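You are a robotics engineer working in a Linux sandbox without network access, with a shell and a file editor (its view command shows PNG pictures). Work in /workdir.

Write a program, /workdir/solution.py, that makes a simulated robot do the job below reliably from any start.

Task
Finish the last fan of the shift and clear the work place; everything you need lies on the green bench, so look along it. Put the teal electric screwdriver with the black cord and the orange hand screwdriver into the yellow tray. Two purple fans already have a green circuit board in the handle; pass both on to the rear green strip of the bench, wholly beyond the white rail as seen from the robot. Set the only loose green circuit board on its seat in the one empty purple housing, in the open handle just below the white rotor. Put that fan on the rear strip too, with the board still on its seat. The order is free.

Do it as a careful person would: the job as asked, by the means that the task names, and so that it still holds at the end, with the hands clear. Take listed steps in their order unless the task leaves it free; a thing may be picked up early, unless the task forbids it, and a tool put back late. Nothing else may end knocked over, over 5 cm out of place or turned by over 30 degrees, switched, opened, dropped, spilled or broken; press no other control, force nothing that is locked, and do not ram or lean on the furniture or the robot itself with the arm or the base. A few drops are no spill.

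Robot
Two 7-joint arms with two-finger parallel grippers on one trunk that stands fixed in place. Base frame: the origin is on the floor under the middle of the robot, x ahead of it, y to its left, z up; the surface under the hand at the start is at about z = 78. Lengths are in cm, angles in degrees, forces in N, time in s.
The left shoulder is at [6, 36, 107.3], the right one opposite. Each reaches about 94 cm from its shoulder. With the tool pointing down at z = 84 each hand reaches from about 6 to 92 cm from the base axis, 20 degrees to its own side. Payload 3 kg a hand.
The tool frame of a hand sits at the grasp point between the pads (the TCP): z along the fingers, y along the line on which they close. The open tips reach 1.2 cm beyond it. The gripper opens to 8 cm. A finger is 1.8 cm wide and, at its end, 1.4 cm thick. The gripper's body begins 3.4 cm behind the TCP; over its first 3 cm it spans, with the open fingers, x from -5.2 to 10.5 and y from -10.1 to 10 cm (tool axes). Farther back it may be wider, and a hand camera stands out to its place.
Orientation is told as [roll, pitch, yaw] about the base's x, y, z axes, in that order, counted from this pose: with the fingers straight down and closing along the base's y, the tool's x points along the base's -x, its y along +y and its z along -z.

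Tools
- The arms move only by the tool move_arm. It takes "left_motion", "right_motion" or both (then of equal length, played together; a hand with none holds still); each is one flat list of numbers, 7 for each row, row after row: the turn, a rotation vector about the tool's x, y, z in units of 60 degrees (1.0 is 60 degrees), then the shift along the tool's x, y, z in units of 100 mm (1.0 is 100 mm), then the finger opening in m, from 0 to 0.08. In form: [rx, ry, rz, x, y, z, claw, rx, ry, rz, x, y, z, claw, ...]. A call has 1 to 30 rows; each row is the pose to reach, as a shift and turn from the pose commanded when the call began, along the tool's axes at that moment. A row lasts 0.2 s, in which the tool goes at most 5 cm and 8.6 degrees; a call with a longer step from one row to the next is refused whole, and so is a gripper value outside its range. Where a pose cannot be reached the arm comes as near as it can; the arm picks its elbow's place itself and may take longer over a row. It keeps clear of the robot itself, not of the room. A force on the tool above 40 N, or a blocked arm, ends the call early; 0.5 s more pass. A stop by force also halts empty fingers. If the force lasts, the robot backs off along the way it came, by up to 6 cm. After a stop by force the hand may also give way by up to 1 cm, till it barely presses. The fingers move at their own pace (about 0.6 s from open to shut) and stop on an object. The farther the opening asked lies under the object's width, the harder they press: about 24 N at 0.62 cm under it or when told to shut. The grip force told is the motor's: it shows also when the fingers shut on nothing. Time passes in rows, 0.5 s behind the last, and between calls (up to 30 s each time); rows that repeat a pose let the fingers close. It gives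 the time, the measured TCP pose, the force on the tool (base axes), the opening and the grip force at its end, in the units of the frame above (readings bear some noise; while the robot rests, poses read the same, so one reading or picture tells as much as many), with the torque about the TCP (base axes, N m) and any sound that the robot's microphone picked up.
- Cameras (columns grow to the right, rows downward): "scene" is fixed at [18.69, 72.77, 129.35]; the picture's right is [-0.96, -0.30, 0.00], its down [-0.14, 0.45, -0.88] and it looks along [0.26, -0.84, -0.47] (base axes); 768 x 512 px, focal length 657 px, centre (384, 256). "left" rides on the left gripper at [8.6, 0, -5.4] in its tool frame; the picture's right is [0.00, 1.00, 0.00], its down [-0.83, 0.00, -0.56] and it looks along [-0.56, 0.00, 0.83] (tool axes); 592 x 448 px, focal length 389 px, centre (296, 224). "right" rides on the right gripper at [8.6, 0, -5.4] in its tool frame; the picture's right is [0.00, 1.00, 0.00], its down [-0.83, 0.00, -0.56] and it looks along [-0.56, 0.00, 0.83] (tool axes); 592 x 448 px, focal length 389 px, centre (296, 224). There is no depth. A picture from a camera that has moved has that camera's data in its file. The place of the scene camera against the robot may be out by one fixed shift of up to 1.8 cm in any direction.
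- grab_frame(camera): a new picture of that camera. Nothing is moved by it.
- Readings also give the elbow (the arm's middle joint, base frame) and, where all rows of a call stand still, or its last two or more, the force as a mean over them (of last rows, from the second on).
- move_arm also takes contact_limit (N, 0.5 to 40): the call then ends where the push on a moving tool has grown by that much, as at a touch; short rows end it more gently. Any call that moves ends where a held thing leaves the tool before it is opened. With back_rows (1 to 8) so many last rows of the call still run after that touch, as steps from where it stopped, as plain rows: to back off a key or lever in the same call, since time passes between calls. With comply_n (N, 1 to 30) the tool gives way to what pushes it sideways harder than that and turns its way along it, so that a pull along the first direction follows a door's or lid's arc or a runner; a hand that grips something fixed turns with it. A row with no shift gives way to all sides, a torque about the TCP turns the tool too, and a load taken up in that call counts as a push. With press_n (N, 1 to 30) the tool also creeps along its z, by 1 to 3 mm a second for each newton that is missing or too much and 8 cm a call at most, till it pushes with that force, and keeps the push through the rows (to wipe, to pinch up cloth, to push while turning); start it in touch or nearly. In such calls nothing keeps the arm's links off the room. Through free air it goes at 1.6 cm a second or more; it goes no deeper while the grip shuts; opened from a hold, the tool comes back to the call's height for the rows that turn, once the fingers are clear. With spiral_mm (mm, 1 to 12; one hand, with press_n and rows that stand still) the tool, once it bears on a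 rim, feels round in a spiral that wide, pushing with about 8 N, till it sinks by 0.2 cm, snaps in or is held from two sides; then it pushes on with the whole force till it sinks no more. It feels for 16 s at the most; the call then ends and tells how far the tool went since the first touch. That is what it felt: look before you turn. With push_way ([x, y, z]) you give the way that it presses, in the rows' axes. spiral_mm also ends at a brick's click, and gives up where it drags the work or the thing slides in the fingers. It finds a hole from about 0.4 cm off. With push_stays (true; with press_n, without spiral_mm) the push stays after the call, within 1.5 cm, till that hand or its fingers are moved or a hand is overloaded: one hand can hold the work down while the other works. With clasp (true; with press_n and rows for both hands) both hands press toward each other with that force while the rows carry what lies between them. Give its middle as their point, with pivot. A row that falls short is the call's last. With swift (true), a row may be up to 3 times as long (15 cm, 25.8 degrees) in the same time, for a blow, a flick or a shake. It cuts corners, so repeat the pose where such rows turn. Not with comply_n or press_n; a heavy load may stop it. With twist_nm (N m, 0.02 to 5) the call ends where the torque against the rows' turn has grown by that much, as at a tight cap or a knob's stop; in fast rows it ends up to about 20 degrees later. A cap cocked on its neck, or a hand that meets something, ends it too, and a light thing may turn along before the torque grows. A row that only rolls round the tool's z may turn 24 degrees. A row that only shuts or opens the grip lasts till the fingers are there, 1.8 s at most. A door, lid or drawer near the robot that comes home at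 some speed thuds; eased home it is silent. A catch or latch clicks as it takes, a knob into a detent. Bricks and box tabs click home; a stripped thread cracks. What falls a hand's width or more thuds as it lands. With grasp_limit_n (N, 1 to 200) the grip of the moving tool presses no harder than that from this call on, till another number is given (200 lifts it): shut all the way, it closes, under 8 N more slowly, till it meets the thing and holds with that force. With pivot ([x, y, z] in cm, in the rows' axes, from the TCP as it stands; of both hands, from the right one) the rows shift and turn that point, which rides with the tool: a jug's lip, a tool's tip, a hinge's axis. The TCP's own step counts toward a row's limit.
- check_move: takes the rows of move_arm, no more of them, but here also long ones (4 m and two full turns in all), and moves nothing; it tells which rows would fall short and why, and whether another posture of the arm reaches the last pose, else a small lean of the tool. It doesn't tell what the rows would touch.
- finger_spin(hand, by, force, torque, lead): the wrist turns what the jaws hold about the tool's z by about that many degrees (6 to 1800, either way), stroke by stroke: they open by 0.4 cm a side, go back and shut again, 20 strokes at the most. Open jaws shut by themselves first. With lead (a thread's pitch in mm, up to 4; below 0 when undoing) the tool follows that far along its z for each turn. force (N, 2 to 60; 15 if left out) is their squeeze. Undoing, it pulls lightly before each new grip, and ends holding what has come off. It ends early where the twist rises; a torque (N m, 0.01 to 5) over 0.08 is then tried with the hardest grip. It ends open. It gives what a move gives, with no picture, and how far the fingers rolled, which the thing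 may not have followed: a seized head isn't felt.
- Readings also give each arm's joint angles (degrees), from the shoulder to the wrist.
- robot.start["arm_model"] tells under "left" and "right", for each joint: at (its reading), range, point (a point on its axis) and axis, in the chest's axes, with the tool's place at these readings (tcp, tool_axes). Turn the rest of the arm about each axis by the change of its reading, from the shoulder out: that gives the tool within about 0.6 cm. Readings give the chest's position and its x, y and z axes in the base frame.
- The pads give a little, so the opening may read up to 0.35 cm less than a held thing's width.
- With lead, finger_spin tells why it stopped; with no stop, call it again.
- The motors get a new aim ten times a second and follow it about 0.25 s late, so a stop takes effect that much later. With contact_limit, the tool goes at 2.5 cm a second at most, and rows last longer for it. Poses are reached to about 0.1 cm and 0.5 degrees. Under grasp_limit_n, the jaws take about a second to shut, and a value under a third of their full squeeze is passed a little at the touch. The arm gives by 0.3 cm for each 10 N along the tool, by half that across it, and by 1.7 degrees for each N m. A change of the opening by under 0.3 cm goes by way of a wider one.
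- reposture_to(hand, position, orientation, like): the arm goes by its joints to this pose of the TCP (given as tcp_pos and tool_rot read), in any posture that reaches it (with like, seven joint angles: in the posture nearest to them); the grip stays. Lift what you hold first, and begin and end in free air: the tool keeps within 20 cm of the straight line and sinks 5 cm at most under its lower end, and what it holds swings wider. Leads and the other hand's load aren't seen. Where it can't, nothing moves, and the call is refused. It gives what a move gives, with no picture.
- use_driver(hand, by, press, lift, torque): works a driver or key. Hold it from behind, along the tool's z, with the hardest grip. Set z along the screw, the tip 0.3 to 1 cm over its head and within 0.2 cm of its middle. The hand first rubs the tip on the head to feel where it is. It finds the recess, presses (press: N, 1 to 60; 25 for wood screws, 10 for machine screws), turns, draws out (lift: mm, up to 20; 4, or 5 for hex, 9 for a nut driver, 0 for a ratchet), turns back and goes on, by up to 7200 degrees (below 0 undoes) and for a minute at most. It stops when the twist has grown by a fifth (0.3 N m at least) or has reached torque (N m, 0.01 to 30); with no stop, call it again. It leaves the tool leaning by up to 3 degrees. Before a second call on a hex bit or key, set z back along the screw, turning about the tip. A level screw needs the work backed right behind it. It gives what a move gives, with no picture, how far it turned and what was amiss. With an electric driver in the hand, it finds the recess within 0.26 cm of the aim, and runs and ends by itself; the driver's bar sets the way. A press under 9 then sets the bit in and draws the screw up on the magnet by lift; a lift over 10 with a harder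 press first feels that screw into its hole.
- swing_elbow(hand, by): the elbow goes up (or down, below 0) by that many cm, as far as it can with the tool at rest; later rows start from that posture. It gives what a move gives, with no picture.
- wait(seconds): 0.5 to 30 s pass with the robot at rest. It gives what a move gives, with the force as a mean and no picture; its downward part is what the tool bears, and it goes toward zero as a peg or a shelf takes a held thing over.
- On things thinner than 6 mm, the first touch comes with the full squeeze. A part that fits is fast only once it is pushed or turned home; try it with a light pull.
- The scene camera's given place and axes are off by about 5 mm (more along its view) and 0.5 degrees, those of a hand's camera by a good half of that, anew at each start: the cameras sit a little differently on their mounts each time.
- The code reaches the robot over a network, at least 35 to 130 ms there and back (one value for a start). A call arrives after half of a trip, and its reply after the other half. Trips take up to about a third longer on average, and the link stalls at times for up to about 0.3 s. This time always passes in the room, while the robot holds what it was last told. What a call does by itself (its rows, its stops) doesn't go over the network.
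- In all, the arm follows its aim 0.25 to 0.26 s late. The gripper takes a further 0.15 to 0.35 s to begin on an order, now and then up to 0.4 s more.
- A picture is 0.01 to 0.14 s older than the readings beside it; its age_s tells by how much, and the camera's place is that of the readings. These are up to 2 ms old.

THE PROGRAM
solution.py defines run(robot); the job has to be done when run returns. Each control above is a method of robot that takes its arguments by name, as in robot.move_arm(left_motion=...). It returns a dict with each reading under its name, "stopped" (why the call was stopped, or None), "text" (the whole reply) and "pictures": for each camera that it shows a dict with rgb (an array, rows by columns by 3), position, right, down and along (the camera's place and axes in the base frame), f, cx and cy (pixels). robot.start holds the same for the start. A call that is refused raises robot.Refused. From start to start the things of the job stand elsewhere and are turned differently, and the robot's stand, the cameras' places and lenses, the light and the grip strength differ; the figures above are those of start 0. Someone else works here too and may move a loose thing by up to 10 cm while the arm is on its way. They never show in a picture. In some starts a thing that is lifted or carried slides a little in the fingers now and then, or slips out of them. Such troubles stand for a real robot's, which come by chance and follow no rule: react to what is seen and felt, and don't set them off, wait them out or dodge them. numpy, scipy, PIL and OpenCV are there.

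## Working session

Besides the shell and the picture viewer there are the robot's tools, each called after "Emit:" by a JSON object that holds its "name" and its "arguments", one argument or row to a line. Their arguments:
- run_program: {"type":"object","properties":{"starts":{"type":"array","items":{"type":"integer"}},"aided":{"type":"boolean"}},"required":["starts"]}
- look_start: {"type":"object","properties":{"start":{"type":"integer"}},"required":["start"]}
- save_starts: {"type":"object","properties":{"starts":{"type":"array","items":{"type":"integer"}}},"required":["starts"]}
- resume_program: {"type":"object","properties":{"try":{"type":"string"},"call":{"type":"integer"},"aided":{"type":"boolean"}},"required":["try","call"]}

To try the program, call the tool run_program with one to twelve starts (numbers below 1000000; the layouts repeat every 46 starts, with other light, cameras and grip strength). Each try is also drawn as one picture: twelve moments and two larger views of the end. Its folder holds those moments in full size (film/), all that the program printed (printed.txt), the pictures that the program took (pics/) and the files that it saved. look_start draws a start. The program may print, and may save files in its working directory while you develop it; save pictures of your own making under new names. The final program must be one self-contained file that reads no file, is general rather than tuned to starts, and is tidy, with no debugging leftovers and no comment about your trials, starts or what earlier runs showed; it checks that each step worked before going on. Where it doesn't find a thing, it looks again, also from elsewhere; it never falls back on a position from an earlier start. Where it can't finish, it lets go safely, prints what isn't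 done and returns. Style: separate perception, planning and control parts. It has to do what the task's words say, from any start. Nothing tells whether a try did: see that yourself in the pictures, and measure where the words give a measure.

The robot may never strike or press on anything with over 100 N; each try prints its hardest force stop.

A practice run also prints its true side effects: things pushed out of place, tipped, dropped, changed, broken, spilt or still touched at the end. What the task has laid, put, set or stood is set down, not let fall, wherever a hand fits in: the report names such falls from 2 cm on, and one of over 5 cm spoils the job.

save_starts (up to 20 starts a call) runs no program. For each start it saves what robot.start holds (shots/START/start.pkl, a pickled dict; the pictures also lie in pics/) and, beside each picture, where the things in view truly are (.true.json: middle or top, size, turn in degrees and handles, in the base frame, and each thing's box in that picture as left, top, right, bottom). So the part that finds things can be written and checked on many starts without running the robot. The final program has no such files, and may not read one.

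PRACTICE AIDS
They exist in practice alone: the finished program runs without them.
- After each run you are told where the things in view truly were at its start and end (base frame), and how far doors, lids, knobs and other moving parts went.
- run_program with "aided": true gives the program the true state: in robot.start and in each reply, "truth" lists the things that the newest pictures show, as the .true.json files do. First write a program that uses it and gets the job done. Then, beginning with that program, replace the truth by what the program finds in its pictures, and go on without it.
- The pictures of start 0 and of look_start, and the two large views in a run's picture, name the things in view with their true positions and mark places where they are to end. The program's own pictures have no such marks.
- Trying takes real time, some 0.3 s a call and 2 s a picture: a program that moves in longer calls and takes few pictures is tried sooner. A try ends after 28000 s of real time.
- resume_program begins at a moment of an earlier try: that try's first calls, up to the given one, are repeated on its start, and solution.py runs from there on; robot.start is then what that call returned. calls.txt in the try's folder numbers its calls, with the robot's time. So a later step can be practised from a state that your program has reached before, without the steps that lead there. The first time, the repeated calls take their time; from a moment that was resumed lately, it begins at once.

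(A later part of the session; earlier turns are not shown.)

View /workdir/v/a.png

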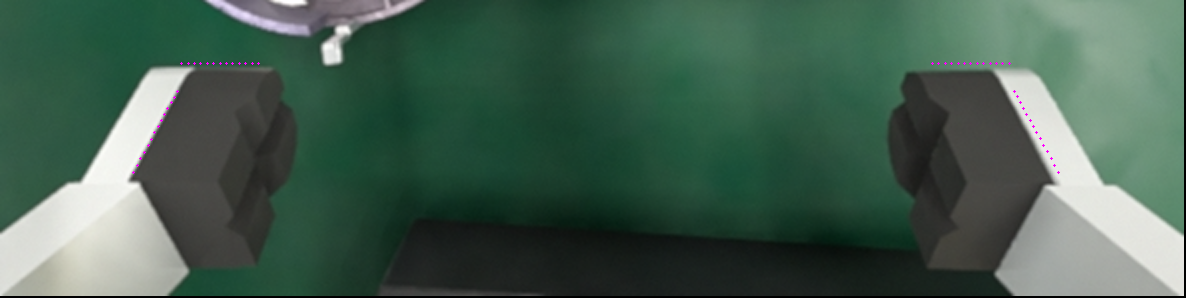

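```bash
cd /workdir; ls; ls src runs; wc -l src/*; cat mk.sh; cat src/a_head.py src/b_models.py
```

```text
body.py
cal.pkl
cal0r.npy
cal2.pkl
crop.py
dev_collect.py
dev_exp1.py
dev_lib.py
dev_x.py
dv.py
geo.py
k1.py
leads.pkl
lib0.py
mk.sh
mont.py
pics
runs
sh.py
shots
solution.py
src
start0
summ.py
t1.py
t10.py
t11.py
t12.py
t13.py
t14.py
t15.py
t16.py
t17.py
t2.py
t3.py
t4.py
t5.py
t6.py
t7.py
t8.py
t9.py
v
runs:
002_start0
003_start0
004_start0
005_start0
006_start0
007_start0
008_start0
009_start0
010_start1
011_start1
012_start10
012_start11
012_start15
012_start17
012_start2
012_start3
012_start4
012_start5
012_start7
012_start8
013_start0
013_start2
014_start2
015_start0
015_start2
015_start3
016_start0
017_start0
018_start0
018_start2
018_start3

src:
a_head.py
b_models.py
c0_view.py
c1_fit.py
c2_search.py
d_plan.py
e_control.py
   93 src/a_head.py
  236 src/b_models.py
   91 src/c0_view.py
   91 src/c1_fit.py
   66 src/c2_search.py
   98 src/d_plan.py
   86 src/e_control.py
  761 total
#!/bin/bash
cat src/a_head.py src/b_models.py src/c0_view.py src/c1_fit.py src/c2_search.py src/d_plan.py src/e_control.py "$@" > solution.py
python -c "import ast;ast.parse(open('solution.py').read())"
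"""Finish the last fan and clear the bench.

Lengths are in cm and angles in degrees, in the robot's base frame unless a name says otherwise.
The parts: geometry, models of the things, perception, planning, control, and the job itself.
"""
from dataclasses import dataclass, replace

import cv2
import numpy as np
from scipy import ndimage
from scipy.optimize import least_squares
from scipy.spatial.transform import Rotation

# ----------------------------------------------------------------------------------------------
# Geometry
# ----------------------------------------------------------------------------------------------

BENCH_Z = 78.0
TRAVEL_Z = BENCH_Z + 12.0
UP = np.array([0.0, 0.0, 1.0])
TOOL_DOWN = np.diag([-1.0, 1.0, -1.0])
CAMERA_OFFSET = np.array([8.6, 0.0, -5.4])
CAMERA_AXIS = np.array([-0.5624, 0.0, 0.8269])
CAMERA_LEAN = 34.22
TIP_LENGTH = 1.2


def wrap(angle):
    return (angle + 180.0) % 360.0 - 180.0


def heading(yaw):
    return np.array([np.cos(np.radians(yaw)), np.sin(np.radians(yaw)), 0.0])


@dataclass(frozen=True)
class Pose:
    """A frame: its origin, and its turn as yaw about z after pitch about y after roll about x."""
    pos: np.ndarray
    yaw: float = 0.0
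    pitch: float = 0.0
    roll: float = 0.0

    @staticmethod
    def of(pos, rot):
        roll, pitch, yaw = Rotation.from_matrix(rot).as_euler("xyz", degrees=True)
        return Pose(np.array(pos, float), yaw, pitch, roll)

    @property
    def rot(self):
        return Rotation.from_euler("xyz", [self.roll, self.pitch, self.yaw], degrees=True).as_matrix()

    @property
    def tool_axes(self):
        return self.rot @ TOOL_DOWN

    @property
    def tilt(self):
        return float(np.degrees(np.arccos(np.clip(self.rot[2, 2], -1.0, 1.0))))

    def world(self, points):
        return np.asarray(points, float) @ self.rot.T + self.pos

    def local(self, points):
        return (np.asarray(points, float) - self.pos) @ self.rot

    def __matmul__(self, other):
        return Pose.of(self.world(other.pos), self.rot @ other.rot)

    def inverse(self):
        return Pose.of(self.local(np.zeros(3)), self.rot.T)

    def shifted(self, shift):
        return replace(self, pos=self.pos + shift)

    def raised(self, height):
        return self.shifted(UP * height)

    def at_height(self, z):
        return self.raised(z - self.pos[2])


def pose(x, y, z, yaw=0.0, pitch=0.0, roll=0.0):
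    return Pose(np.array([x, y, z], float), yaw, pitch, roll)



def turn_between(first, second):
    return float(np.degrees(Rotation.from_matrix(first.rot.T @ second.rot).magnitude()))


def distance(first, second):
    return float(np.linalg.norm(first.pos - second.pos))

# ----------------------------------------------------------------------------------------------
# Models of the things, each in its own frame
# ----------------------------------------------------------------------------------------------

@dataclass(frozen=True)
class Patch:
    """Level points that should answer to a colour layer."""
    layer: str
    points: np.ndarray
    weight: float


@dataclass(frozen=True)
class Edge:
    """Points of an outline; the colour layer rises along their normals."""
    layer: str
    points: np.ndarray
    normals: np.ndarray


def spread(low, high, spacing):
    count = max(1, round(abs(high - low) / spacing))
    return low + (high - low) * (np.arange(count) + 0.5) / count


def area(layer, xs, ys, z, spacing, weight=1.0):
    x, y = np.meshgrid(spread(*xs, spacing), spread(*ys, spacing))
    return Patch(layer, np.c_[x.ravel(), y.ravel(), np.full(x.size, z)], weight)


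def circle_points(centre, radius, z, count, arc=(0.0, 360.0)):
    angles = np.radians(spread(*arc, (arc[1] - arc[0]) / count))
    return np.c_[centre[0] + radius * np.cos(angles), centre[1] + radius * np.sin(angles), np.full(count, z)]


def hoop(layer, centre, radius, z, count, weight=1.0, arc=(0.0, 360.0)):
    return Patch(layer, circle_points(centre, radius, z, count, arc), weight)


def line(layer, start, end, z, spacing=0.2):
    """A straight edge whose left side answers more strongly."""
    start, run = np.array(start, float), np.subtract(end, start)
    length = np.linalg.norm(run)
    points = start + np.outer(spread(0.0, 1.0, spacing / length), run)
    normal = np.array([-run[1], run[0], 0.0]) / length
    return [Edge(layer, np.c_[points, np.full(len(points), z)], np.tile(normal, (len(points), 1)))]


def box(layer, xs, ys, z, inside=1, sides="SENW", spacing=0.15):
    """The edges of a rectangle that answers more (inside=1) or less (-1) than what is around it."""
    (x0, x1), (y0, y1) = xs, ys
    runs = {"S": ((x0, y0), (x1, y0)), "E": ((x1, y0), (x1, y1)), "N": ((x1, y1), (x0, y1)), "W": ((x0, y1), (x0, y0))}
    return [edge for side in sides for edge in line(layer, *runs[side][::inside], z, spacing)]


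def ring(layer, centre, radius, z, inside=1, count=12, arc=(0.0, 360.0)):
    points = circle_points(centre, radius, z, count, arc)
    return [Edge(layer, points, inside * (np.array([*centre, z]) - points) / radius)]


@dataclass(frozen=True, eq=False)
class Model:
    """anchor is one telling point, grain how coarsely to search, outline discs (x, y, radius, top) that cover it."""
    name: str
    patches: list
    edges: list
    anchor: Patch
    grain: float
    outline: list
    rest: Pose = pose(0, 0, 0)


# The hand's frame is that of its Pose: x away from the camera, y across the fingers, z up from the grasp point.
NEAR_FACE = pose(0, 0, 0, pitch=-90.0)


def finger_blocks(gap):
    """The corners of each finger's pad and of its shank."""
    shapes = ([(-1.15, 0.0), (-1.15, 1.5), (0.8, 0.0), (0.8, 1.6)], [(0.7, 0.8), (0.7, 1.9), (3.4, 0.8), (3.4, 4.6)])
    return [np.array([(x, side * (gap / 2 + y), z) for z, y in shape for x in (-width, width)])
            for side in (-1, 1) for shape, width in zip(shapes, (0.95, 1.2))]


def finger_edges(gap):
    """In the frame NEAR_FACE: the fingers' tips against the bench, and the seam between pad and finger."""
    edges = []
    for side in (-1, 1):
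        tip = [(-1.08, side * (gap / 2 + y)) for y in (1.25, 0.2)][::side]
        seam = [(z, side * (gap / 2 + 1.0)) for z in (-0.6, 0.55)][::side]
        edges += line("ungreen", *tip, 0.78, 0.08) + line("light", *seam, 0.9, 0.08)
    return edges


# A fan lies open side up on its head. x runs across the handle, y towards the head, z up from the foot.
HEAD = (0.0, 4.8)
POSTS = ((-0.139, 0.249), (0.562, -1.767))
WALL_TOP = 3.64


def handle_wall(side, low, high):
    """Both edges of the top of a handle wall, which narrows towards the handle's end."""
    outer = [(side * (2.155 + 0.0095 * y), y) for y in (low, high)][::side]
    inner = [(x - side * 0.16, y) for x, y in outer[::-1]]
    return line("light", *outer, WALL_TOP, 0.3) + line("light", *inner, WALL_TOP, 0.3)


FAN_SHELL = [
    *handle_wall(1, -7.9, -0.8), *handle_wall(-1, -7.9, 1.6),
    *line("light", (-1.0, -8.54), (1.0, -8.54), 3.46),
    *ring("light", HEAD, 3.56, 3.58, 1, 14, (240, 300)), *ring("light", HEAD, 3.42, 3.58, -1, 14, (240, 300)),
    *box("light", (-1.0, 0.9), (-2.4, -2.245), 3.36, sides="SN"),
    *box("light", (-0.9, 0.8), (0.727, 0.88), 3.36, sides="SN"),
]
EMPTY_SEAT = [
    *(edge for post in POSTS for edge in ring("light", post, 0.262, 3.065) + ring("light", post, 0.11, 3.065, -1)),
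    *box("light", (-0.28, 0.5), (-0.845, -0.125), 2.39, -1),
]
FAN = Model(
    "fan",
    patches=[
        hoop("white", HEAD, 1.0, 5.0, 8, 2.0),
        hoop("pale", HEAD, 3.2, 3.8, 16),
        area("pale", (-1.5, 1.5), (-7.8, -2.8), 3.2, 1.0, 1.5),
        area("pale", (-2.0, -1.9), (-8.0, 1.5), 3.6, 0.9), area("pale", (1.9, 2.0), (-8.0, 1.5), 3.6, 0.9),
        area("bench", (-2.8, -2.6), (-8.0, -0.5), 3.0, 0.8), area("bench", (2.6, 2.8), (-8.0, -0.5), 3.0, 0.8),
        area("bench", (-2.0, 2.0), (-9.1, -8.9), 3.0, 0.8),
        hoop("bench", HEAD, 4.4, 3.0, 10, 0.5, arc=(20, 160)),
    ],
    edges=FAN_SHELL + EMPTY_SEAT,
    anchor=hoop("white", HEAD, 0.0, 5.0, 1),
    grain=0.8,
    outline=[(*HEAD, 4.1, 5.0), *((x, y, 1.4, 4.2) for x in (-1.0, 1.0) for y in (-7.4, -5.6, -3.8, -2.0, -0.2))],
)

# The board's frame is in the middle of its plate's upper face, with x towards the USB socket.
RINGS = ((-0.31, 1.006), (0.395, -1.004))
CHIPS = (((-1.36, -0.76), (0.44, 0.92)), ((-0.25, 0.055), (0.3, 0.585)), ((-0.66, -0.175), (-1.205, -0.905)))
SOCKETS = (((-1.584, -0.955), (-1.1, -0.1)), ((0.98, 1.585), (-1.355, -0.552)))
USB, COIL = ((0.97, 1.96), (0.19, 1.01)), ((0.28, 0.713), (-0.17, 0.785))
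BOARD = Model(
    "circuit board",
    patches=[
        *(hoop("warm", centre, 0.18, 0.0, 6, 0.5) for centre in RINGS),
        *(area("warm", *socket, 0.5, 0.25, 0.7) for socket in SOCKETS),
        area("warm", (0.4, 0.6), (-0.1, 0.7), 0.15, 0.15),
        area("pale", (1.15, 1.85), (0.3, 0.9), 0.27, 0.25),
        *(area("dim", *chip, 0.1, 0.2, 0.4) for chip in CHIPS),
        area("cool", (-0.8, 0.1), (-0.75, 0.7), 0.0, 0.3, 0.7), area("cool", (0.9, 1.5), (-0.35, 0.0), 0.0, 0.2, 0.3),
        area("busy", (-1.4, 1.4), (-1.2, 1.2), 0.0, 0.5, 0.7),
        hoop("bare", (0.15, 0.0), 2.9, -0.2, 20, 2.0),
    ],
    edges=[
        *(edge for centre in RINGS for edge in ring("light", centre, 0.24, 0.0) + ring("light", centre, 0.11, 0.0, -1)),
        *box("ungreen", *CHIPS[0], 0.05, sides="EW"), *box("ungreen", *CHIPS[1], 0.14), *box("ungreen", *CHIPS[2], 0.09),
        *(edge for socket in SOCKETS for edge in box("light", *socket, 0.525)),
        *box("ungreen", *USB, 0.27),
        *box("warmth", *COIL, 0.15),
    ],
    anchor=hoop("warm", (0.5, 0.3), 0.0, 0.15, 1),
    grain=0.25,
    outline=[(0.15, 0.0, 2.2, 1.0)],
    rest=pose(0, 0, 0.44, pitch=12.0),
)
SEAT = pose(0.169, -0.76, 3.165)

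# Both screwdrivers have x towards the tip and z up from what they lie on.
ELECTRIC = Model(
    "electric screwdriver",
    patches=[
        area("teal", (2.2, 8.0), (-1.9, 0.9), 3.0, 0.9, 2.0), area("teal", (-6.0, -1.0), (1.3, 2.1), 3.0, 0.8),
        area("teal", (-6.0, -1.0), (-2.2, -1.6), 2.8, 0.8, 0.5), area("teal", (-6.8, -5.8), (-1.2, 0.8), 2.8, 0.7, 0.5),
        area("white", (-4.0, -1.2), (-0.1, 0.8), 3.8, 0.7), area("dark", (9.6, 11.0), (-1.4, 0.5), 2.8, 0.7),
        area("bench", (-6.0, 11.0), (-3.9, -3.7), 1.5, 1.0, 0.7), area("bench", (7.0, 15.0), (2.0, 2.2), 1.5, 1.0, 0.5),
    ],
    edges=[
        *line("teal", (1.0, -2.33), (6.0, -2.25), 1.9, 0.3), *line("teal", (7.5, 1.35), (1.5, 1.5), 1.9, 0.3),
        *line("teal", (-2.0, 2.57), (-4.8, 2.55), 1.9, 0.3), *line("teal", (-5.0, -2.55), (-3.2, -2.6), 1.9, 0.3),
        *line("teal", (8.85, -1.7), (8.85, -0.9), 2.6), *line("teal", (8.85, 0.0), (8.85, 0.8), 2.6),
        *line("teal", (-7.25, 0.2), (-7.25, -1.1), 2.3),
        *box("teal", (-4.2, -0.92), (-1.0, 0.95), 3.8, -1, spacing=0.3),
    ],
    anchor=hoop("teal", (5.0, -0.45), 0.0, 3.0, 1),
    grain=1.0,
    outline=[(-10.0, 0.6, 1.9, 2.5), (-7.0, 0.3, 2.3, 3.8), *((x, 0.0, 3.1, 3.8) for x in (-4.0, -1.5, 1.0, 4.0)),
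             (7.0, -0.45, 2.1, 3.7), (10.0, -0.45, 1.8, 3.4), (13.0, -0.45, 1.2, 2.5), (15.7, -0.45, 1.2, 2.2)],
)
MANUAL = Model(
    "hand screwdriver",
    patches=[
        area("orange", (-10.4, -9.2), (-1.2, 1.2), 2.2, 0.5), area("orange", (-2.3, -0.3), (-1.0, 1.0), 2.2, 0.5, 2.0),
        area("drab", (-8.6, -3.0), (-1.1, 1.1), 2.4, 0.7, 2.0), area("drab", (1.0, 8.0), (-0.1, 0.1), 1.4, 0.7, 0.5),
        area("bench", (-10.0, 8.0), (2.2, 2.4), 1.5, 1.2, 0.5), area("bench", (-10.0, 8.0), (-2.4, -2.2), 1.5, 1.2, 0.5),
    ],
    edges=[
        *box("orange", (-2.5, -0.05), (-0.7, 0.7), 2.3, sides="W"), *line("orange", (-0.05, 0.4), (-0.05, 0.9), 1.6),
        *line("orange", (-0.05, -0.9), (-0.05, -0.4), 1.6), *line("orange", (-10.65, 0.5), (-10.65, -0.5), 1.6),
        *box("orange", (-2.3, -0.5), (-1.3, 1.3), 1.5, sides="SN"),
        *box("ungreen", (-9.5, -5.0), (-1.62, 1.62), 1.55, sides="SN", spacing=0.3),
        *box("ungreen", (0.8, 8.2), (-0.28, 0.24), 1.4, sides="SN", spacing=0.5),
    ],
    anchor=hoop("orange", (-1.3, 0.0), 0.0, 2.2, 1),
    grain=0.7,
    outline=[*((x, 0.0, 1.9, 3.2) for x in (-9.0, -6.5, -4.0, -1.5)), *((x, 0.0, 1.1, 1.8) for x in (1.0, 3.0, 5.0, 7.0, 9.0))],
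)

# The tray and the box of screws have y along their length.
TRAY_FLOOR = 0.3
TRAY = Model(
    "yellow tray",
    patches=[
        *(area("yellow", (x - 0.2, x + 0.2), (-14.0, 14.0), 4.0, 2.0) for x in (-10.2, 10.2)),
        *(area("yellow", (-9.0, 9.0), (y - 0.2, y + 0.2), 4.0, 2.0) for y in (-15.2, 15.2)),
        *(area("unyellow", (x - 0.2, x + 0.2), (-14.0, 14.0), 4.0, 2.0, 0.5) for x in (-12.0, 12.0)),
        *(area("unyellow", (-9.0, 9.0), (y - 0.2, y + 0.2), 4.0, 2.0, 0.5) for y in (-17.0, 17.0)),
    ],
    edges=[*box("yellow", (-11.0, 11.0), (-13.0, 13.0), 3.9, sides="EW", spacing=1.0),
           *box("yellow", (-8.0, 8.0), (-16.0, 16.0), 3.9, sides="SN", spacing=1.0)],
    anchor=hoop("yellow", (0.0, 0.0), 0.0, TRAY_FLOOR, 1),
    grain=2.0,
    outline=[(x, y, 2.8, 4.0) for x in np.linspace(-8.7, 8.7, 6) for y in np.linspace(-13.7, 13.7, 9)],
)
SCREW_BOX = Model(
    "box of screws",
    patches=[
        area("drab", (-4.2, 4.2), (-7.0, 7.0), 2.8, 1.2, 3.0), area("busy", (-3.5, 3.5), (-6.5, 6.5), 2.5, 1.5),
        *(area("bench", (x - 0.2, x + 0.2), (-7.0, 7.0), 2.0, 1.2, 0.5) for x in (-5.4, 5.4)),
        *(area("bench", (-4.0, 4.0), (y - 0.2, y + 0.2), 2.0, 1.2, 0.5) for y in (-8.2, 8.2)),
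    ],
    edges=[],
    anchor=hoop("drab", (0.0, 0.0), 0.0, 2.8, 1),
    grain=1.5,
    outline=[(x, y, 1.7, 3.0) for x in np.linspace(-3.1, 3.1, 4) for y in np.linspace(-6.0, 6.0, 7)],
)
RAIL_HALF_WIDTH, RAIL_HEIGHT = 1.5, 0.8
```

```bash
cd /workdir; cat src/c0_view.py src/c1_fit.py src/c2_search.py
```

```text
# ----------------------------------------------------------------------------------------------
# Perception
# ----------------------------------------------------------------------------------------------

def ramp(values, low, high):
    return np.clip((values - low) / (high - low), 0.0, 1.0)


def colour_layers(rgb):
    """For each name, how well each pixel answers to it, mostly from 0 to 1."""
    red, green, blue = cv2.split(rgb.astype(np.float32))
    light = (red + green + blue) / 3.0
    level = light + 15.0
    greenness = np.minimum(green - red, green - blue) / level
    warmth = (red - blue) / level
    mean = cv2.GaussianBlur(light, (0, 0), 1.5)
    busy = ramp(np.sqrt(cv2.GaussianBlur((light - mean) ** 2, (0, 0), 1.5)) / (mean + 15.0), 0.03, 0.12)
    bench = ramp(greenness, 0.02, 0.08)
    neutral = (1.0 - bench) * ramp(np.abs(warmth), 0.45, 0.25)
    warm = ramp(warmth, 0.0, 0.12) * ramp(greenness, 0.2, 0.1)
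    yellow = ramp(warmth, 0.25, 0.6) * ramp(green / (red + 1.0), 0.72, 0.82)
    return {
        "light": light / 255.0,
        "warmth": warmth,
        "ungreen": -np.clip(greenness, -0.1, 0.25) * 3.0,
        "bench": bench,
        "bare": bench * (1.0 - busy),
        "busy": busy,
        "dark": ramp(light, 85.0, 55.0) * ramp(greenness, 0.3, 0.15),
        "pale": neutral * ramp(light, 40.0, 75.0),
        "white": neutral * ramp(light, 110.0, 160.0),
        "drab": neutral * ramp(light, 200.0, 150.0),
        "dim": ramp(light / (cv2.GaussianBlur(light, (0, 0), 8.0) + 1.0), 1.0, 0.85),
        "warm": warm,
        "cool": 1.0 - warm,
        "yellow": yellow,
        "unyellow": 1.0 - yellow,
        "orange": ramp(warmth, 0.25, 0.5) * ramp(green / (red + 1.0), 0.82, 0.72),
        "red": ramp((red - np.maximum(green, blue)) / level, 0.25, 0.5) * ramp((green - blue) / level, 0.25, 0.15),
        "teal": ramp(-warmth, 0.3, 0.55) * ramp((blue - green) / level, 0.0, 0.1),
    }


class View:
    """One picture of a hand's camera. mount is that camera's correction: a shift, then a turn."""

    def __init__(self, picture, tool, gap, mount):
        self.rgb = np.asarray(picture["rgb"])
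        self.tool, self.gap, self.mount = tool, gap, mount
        self.told_position = tool.pos + tool.tool_axes @ CAMERA_OFFSET
        self.told_axes = Rotation.from_matrix(np.array([picture[k] for k in ("right", "down", "along")]).T).as_matrix()
        self.focal = float(picture["f"])
        self.centre = np.array([picture["cx"], picture["cy"]], float) - 0.5
        self.layers = colour_layers(self.rgb)
        self.clear = self.mask(finger_blocks(gap))

    def mask(self, blocks):
        """The pixels that none of these blocks, given by their corners in the hand's frame, hides."""
        clear = np.ones(self.rgb.shape[:2], np.uint8)
        for corners in blocks:
            cv2.fillConvexPoly(clear, cv2.convexHull(self.project(self.tool.world(corners)).round().astype(np.int32)), 0)
        clear[:2], clear[-2:], clear[:, :2], clear[:, -2:] = 0, 0, 0, 0
        return clear.astype(bool)

    def camera(self, mount=None):
        mount = self.mount if mount is None else mount
        return (self.told_position + self.told_axes @ mount[:3],
                self.told_axes @ Rotation.from_rotvec(mount[3:], degrees=True).as_matrix())

    def project(self, points, mount=None):
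        position, axes = self.camera(mount)
        seen = (points - position) @ axes
        return self.centre + self.focal * seen[..., :2] / np.maximum(seen[..., 2:], 0.5)

    def onto_level(self, pixels, z):
        position, axes = self.camera()
        rays = np.c_[(pixels - self.centre) / self.focal, np.ones(len(pixels))] @ axes.T
        return position + rays * ((z - position[2]) / np.minimum(rays[:, 2], -0.05))[:, None]

    def indices(self, pixels):
        height, width = self.clear.shape
        return (np.clip(pixels[..., 1] + 0.5, 0, height - 1).astype(np.intp),
                np.clip(pixels[..., 0] + 0.5, 0, width - 1).astype(np.intp))

    def shows(self, points):
        return self.clear[self.indices(self.project(points))]

    def sample(self, layer, pixels):
        return ndimage.map_coordinates(self.layers[layer], [pixels[..., 1], pixels[..., 0]], order=1, mode="nearest")


@dataclass(frozen=True)
class Fit:
    """A thing's pose, and the share of its outline that the pictures bore out."""
    pose: Pose
    support: float


def find_edge(view, edge, place, reach):
    """Look along an edge's normals for its true place in a picture, up to reach cm either way."""
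    pixels = view.project(place.world(edge.points))
    across = (view.project(place.world(edge.points + 0.01 * edge.normals)) - pixels) / 0.01
    along = view.project(place.world(edge.points + 0.01 * np.cross(UP, edge.normals))) - pixels
    normals = along[:, ::-1] * [1.0, -1.0] / np.linalg.norm(along, axis=1, keepdims=True)
    scale = np.sum(normals * across, axis=1)
    normals *= np.sign(scale)[:, None]
    span = max(2.0, reach * float(np.median(np.abs(scale))))
    offsets = np.arange(-np.ceil(span) - 1.5, np.ceil(span) + 1.6, 0.5)
    probes = pixels[:, None] + offsets[:, None] * normals[:, None]
    profile = sum(view.sample(edge.layer, probes + side * normals[:, None, ::-1] * [1.0, -1.0]) for side in (-1, 0, 1)) / 3
    slope = ndimage.gaussian_filter1d(profile, 1.4, order=1, mode="nearest") * 2.0
    left, middle, right = slope[:, 1:-3], slope[:, 2:-2], slope[:, 3:-1]
    merit = middle * ((middle >= left) & (middle > right)) * np.exp(-0.5 * (offsets[2:-2] / span) ** 2)
    best = np.arange(len(pixels)), merit.argmax(axis=1)
    left, middle, right = left[best], middle[best], right[best]
    found = offsets[2:-2][best[1]] + 0.25 * (right - left) / np.maximum(2 * middle - left - right, 1e-6)
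    seen = view.clear[view.indices(probes)].all(axis=1)
    weights = ramp(merit[best], 0.008, 0.04) * seen
    return pixels + normals * (found * (weights > 0))[:, None], normals, weights, seen


def gauss_newton_step(misses, values, weights, tolerance, expected, leeway):
    """One step of a fit that discounts misses beyond the tolerance and leans towards expected values."""
    now = misses(values)
    jacobian = np.array([misses(values + 1e-3 * nudge) - now for nudge in np.diag(leeway)]).T / 1e-3
    weighted = jacobian.T * (weights / (1.0 + (now / tolerance) ** 2))
    step = np.linalg.solve(weighted @ jacobian + np.eye(len(values)), weighted @ now + (values - expected) / leeway)
    return values - step * leeway


FLAT = np.array([1.0, 1.0, 0.0, 1.0, 0.0, 0.0])
LEVEL = np.array([1.0, 1.0, 1.0, 1.0, 0.0, 0.0])
FREE = np.ones(6)
MOUNT_LEEWAY = np.array([0.3, 0.3, 0.3, 0.15, 0.15, 0.15])


def fit_outline(edges, views, place, freedom=FLAT, reaches=(0.25, 0.12, 0.07, 0.05), calibrate=False):
    """Bring a pose to where the edges meet the pictures; with calibrate, the camera's mount too."""
    points = np.vstack([edge.points for edge in edges])
    state = np.r_[place.pos, place.yaw, place.pitch, place.roll, views[0].mount]
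    free = np.flatnonzero(np.r_[freedom, np.full(6, calibrate)])
    start, leeway = state.copy(), np.array([2.0, 2.0, 1.0, 20.0, 10.0, 10.0, *MOUNT_LEEWAY])
    start[6:] *= not calibrate

    def misses(values, matches):
        state[free] = values
        world = pose(*state[:6]).world(points)
        return np.array([np.sum((view.project(world, state[6:] if calibrate else None) - pixels) * normals, axis=1)
                         for view, (pixels, normals, _, _) in zip(views, matches)])

    for reach in reaches:
        found = [[find_edge(view, edge, pose(*state[:6]), reach) for edge in edges] for view in views]
        matches = [[np.concatenate(part) for part in zip(*in_view)] for in_view in found]
        weights = np.array([match[2] for match in matches])
        for _ in range(3):
            state[free] = gauss_newton_step(lambda values: misses(values, matches).ravel(), state[free], weights.ravel(),
                                            max(0.5, 6.0 * reach), start[free], leeway[free])
        if calibrate:
            views[0].mount[:] = state[6:]
    borne_out = (np.abs(misses(state[free], matches)) < 1.2) & (weights > 0.2)
    seen = np.array([match[3] for match in matches])
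    return Fit(pose(*state[:6]), float(borne_out.sum() / max(seen.sum(), 0.4 * seen.size)))



def snap_outline(edges, views, place, radius, freedom=FLAT, turns=(0.0,), tries=3):
    """The best fit within a radius of a pose, from the few shifts at which the edges show most contrast."""
    steps = np.arange(-radius, radius + 0.01, 0.08)
    shifts = np.stack([*np.meshgrid(steps, steps), np.zeros((len(steps),) * 2)], axis=-1)
    contrast = np.zeros((len(turns), *shifts.shape[:2]))
    for turn, scores in zip(turns, contrast):
        turned = replace(place, yaw=place.yaw + turn)
        for view in views:
            for edge in edges:
                inner, outer = (view.sample(edge.layer, view.project(turned.world(edge.points + side * edge.normals) + shifts[:, :, None]))
                                for side in (0.05, -0.05))
                scores += np.clip(inner - outer, -0.15, 0.15).sum(axis=-1)
    peaks = np.argwhere(contrast == ndimage.maximum_filter(contrast, (3, 5, 5)))
    peaks = peaks[np.argsort(-contrast[tuple(peaks.T)])[:tries]]
    starts = [replace(place, yaw=place.yaw + turns[k]).shifted(shifts[row, column]) for k, row, column in peaks]
    return max((fit_outline(edges, views, start, freedom) for start in starts), key=lambda fit: fit.support)

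def agreement(model, views, places, level):
    """How well the pictures agree, from 0 to 1, with a model lying at each (x, y, yaw)."""
    points = model.rest.world(np.vstack([patch.points for patch in model.patches])).astype(np.float32)
    cos, sin = np.cos(np.radians(places[:, 2:])), np.sin(np.radians(places[:, 2:]))
    world = np.stack(np.broadcast_arrays(places[:, :1] + cos * points[:, 0] - sin * points[:, 1],
                                         places[:, 1:2] + sin * points[:, 0] + cos * points[:, 1],
                                         level + points[:, 2]), axis=-1)
    ends = np.cumsum([len(patch.points) for patch in model.patches])
    total, seen = np.full(world.shape[:2], 0.004, np.float32), np.full(world.shape[:2], 0.01, np.float32)
    for view in views:
        near = np.flatnonzero(view.shows(world[:, ::12]).any(axis=1))
        rows, columns = view.indices(view.project(world[near]))
        clear = view.clear[rows, columns]
        values = [view.layers[patch.layer][rows[:, end - len(patch.points):end], columns[:, end - len(patch.points):end]]
                  for patch, end in zip(model.patches, ends)]
        total[near] += np.hstack(values) * clear
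        seen[near] += clear
    weights = np.concatenate([np.full(len(patch.points), patch.weight / len(patch.points)) for patch in model.patches])
    return (total / seen) @ weights / weights.sum()


def seeds(model, views, level, allowed):
    """Places (x, y, yaw) that put the model's anchor on a pixel of its colour."""
    anchor = model.rest.world(model.anchor.points[0])
    spots = []
    for view in views:
        rows, columns = np.nonzero((view.layers[model.anchor.layer] > 0.6) & view.clear)
        spots.append(view.onto_level(np.c_[columns, rows], level + anchor[2])[:, :2])
    spots = np.unique(np.round(np.vstack(spots) / model.grain), axis=0) * model.grain
    spots = spots[allowed(spots)]
    turned = [np.c_[spots - pose(0, 0, 0, yaw).world(anchor)[:2], np.full(len(spots), yaw)] for yaw in range(0, 360, 12)]
    return np.vstack(turned)


def climb(model, views, place, level):
    """The best agreement near a place, and where it is."""
    moves = np.array(np.meshgrid(*[(0.0, -1.0, 1.0)] * 3)).reshape(3, -1).T
    for size in (0.5, 0.5, 0.5, 0.25, 0.25, 0.25, 0.12, 0.12):
        places = place + moves * size * [model.grain, model.grain, 10.0]
        scores = agreement(model, views, places, level)
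        place = places[scores.argmax()]
    return float(scores.max()), place


def search(model, views, allowed, count=1, level=BENCH_Z):
    """The best separate matches of a model as (agreement, pose); allowed(points) picks where to look."""
    places = seeds(model, views, level, allowed)
    if not len(places):
        return []
    scores = np.concatenate([agreement(model, views, part, level) for part in np.array_split(places, len(places) // 3000 + 1)])
    found = []
    for _ in range(count + 4):
        if scores.max() <= 0.0:
            break
        place = places[scores.argmax()]
        found.append(climb(model, views, place, level))
        scores[(np.linalg.norm(places[:, :2] - place[:2], axis=1) < 4.0 * model.grain)
               & (np.abs(wrap(places[:, 2] - place[2])) < 40.0)] = 0.0
    matches = []
    for score, (x, y, yaw) in sorted(found, key=lambda match: -match[0]):
        place = pose(x, y, level, wrap(yaw))
        if all(np.linalg.norm(place.world(model.anchor.points) - other.world(model.anchor.points)) > 5.0 for _, other in matches):
            matches.append((score, place))
    return matches[:count]
```

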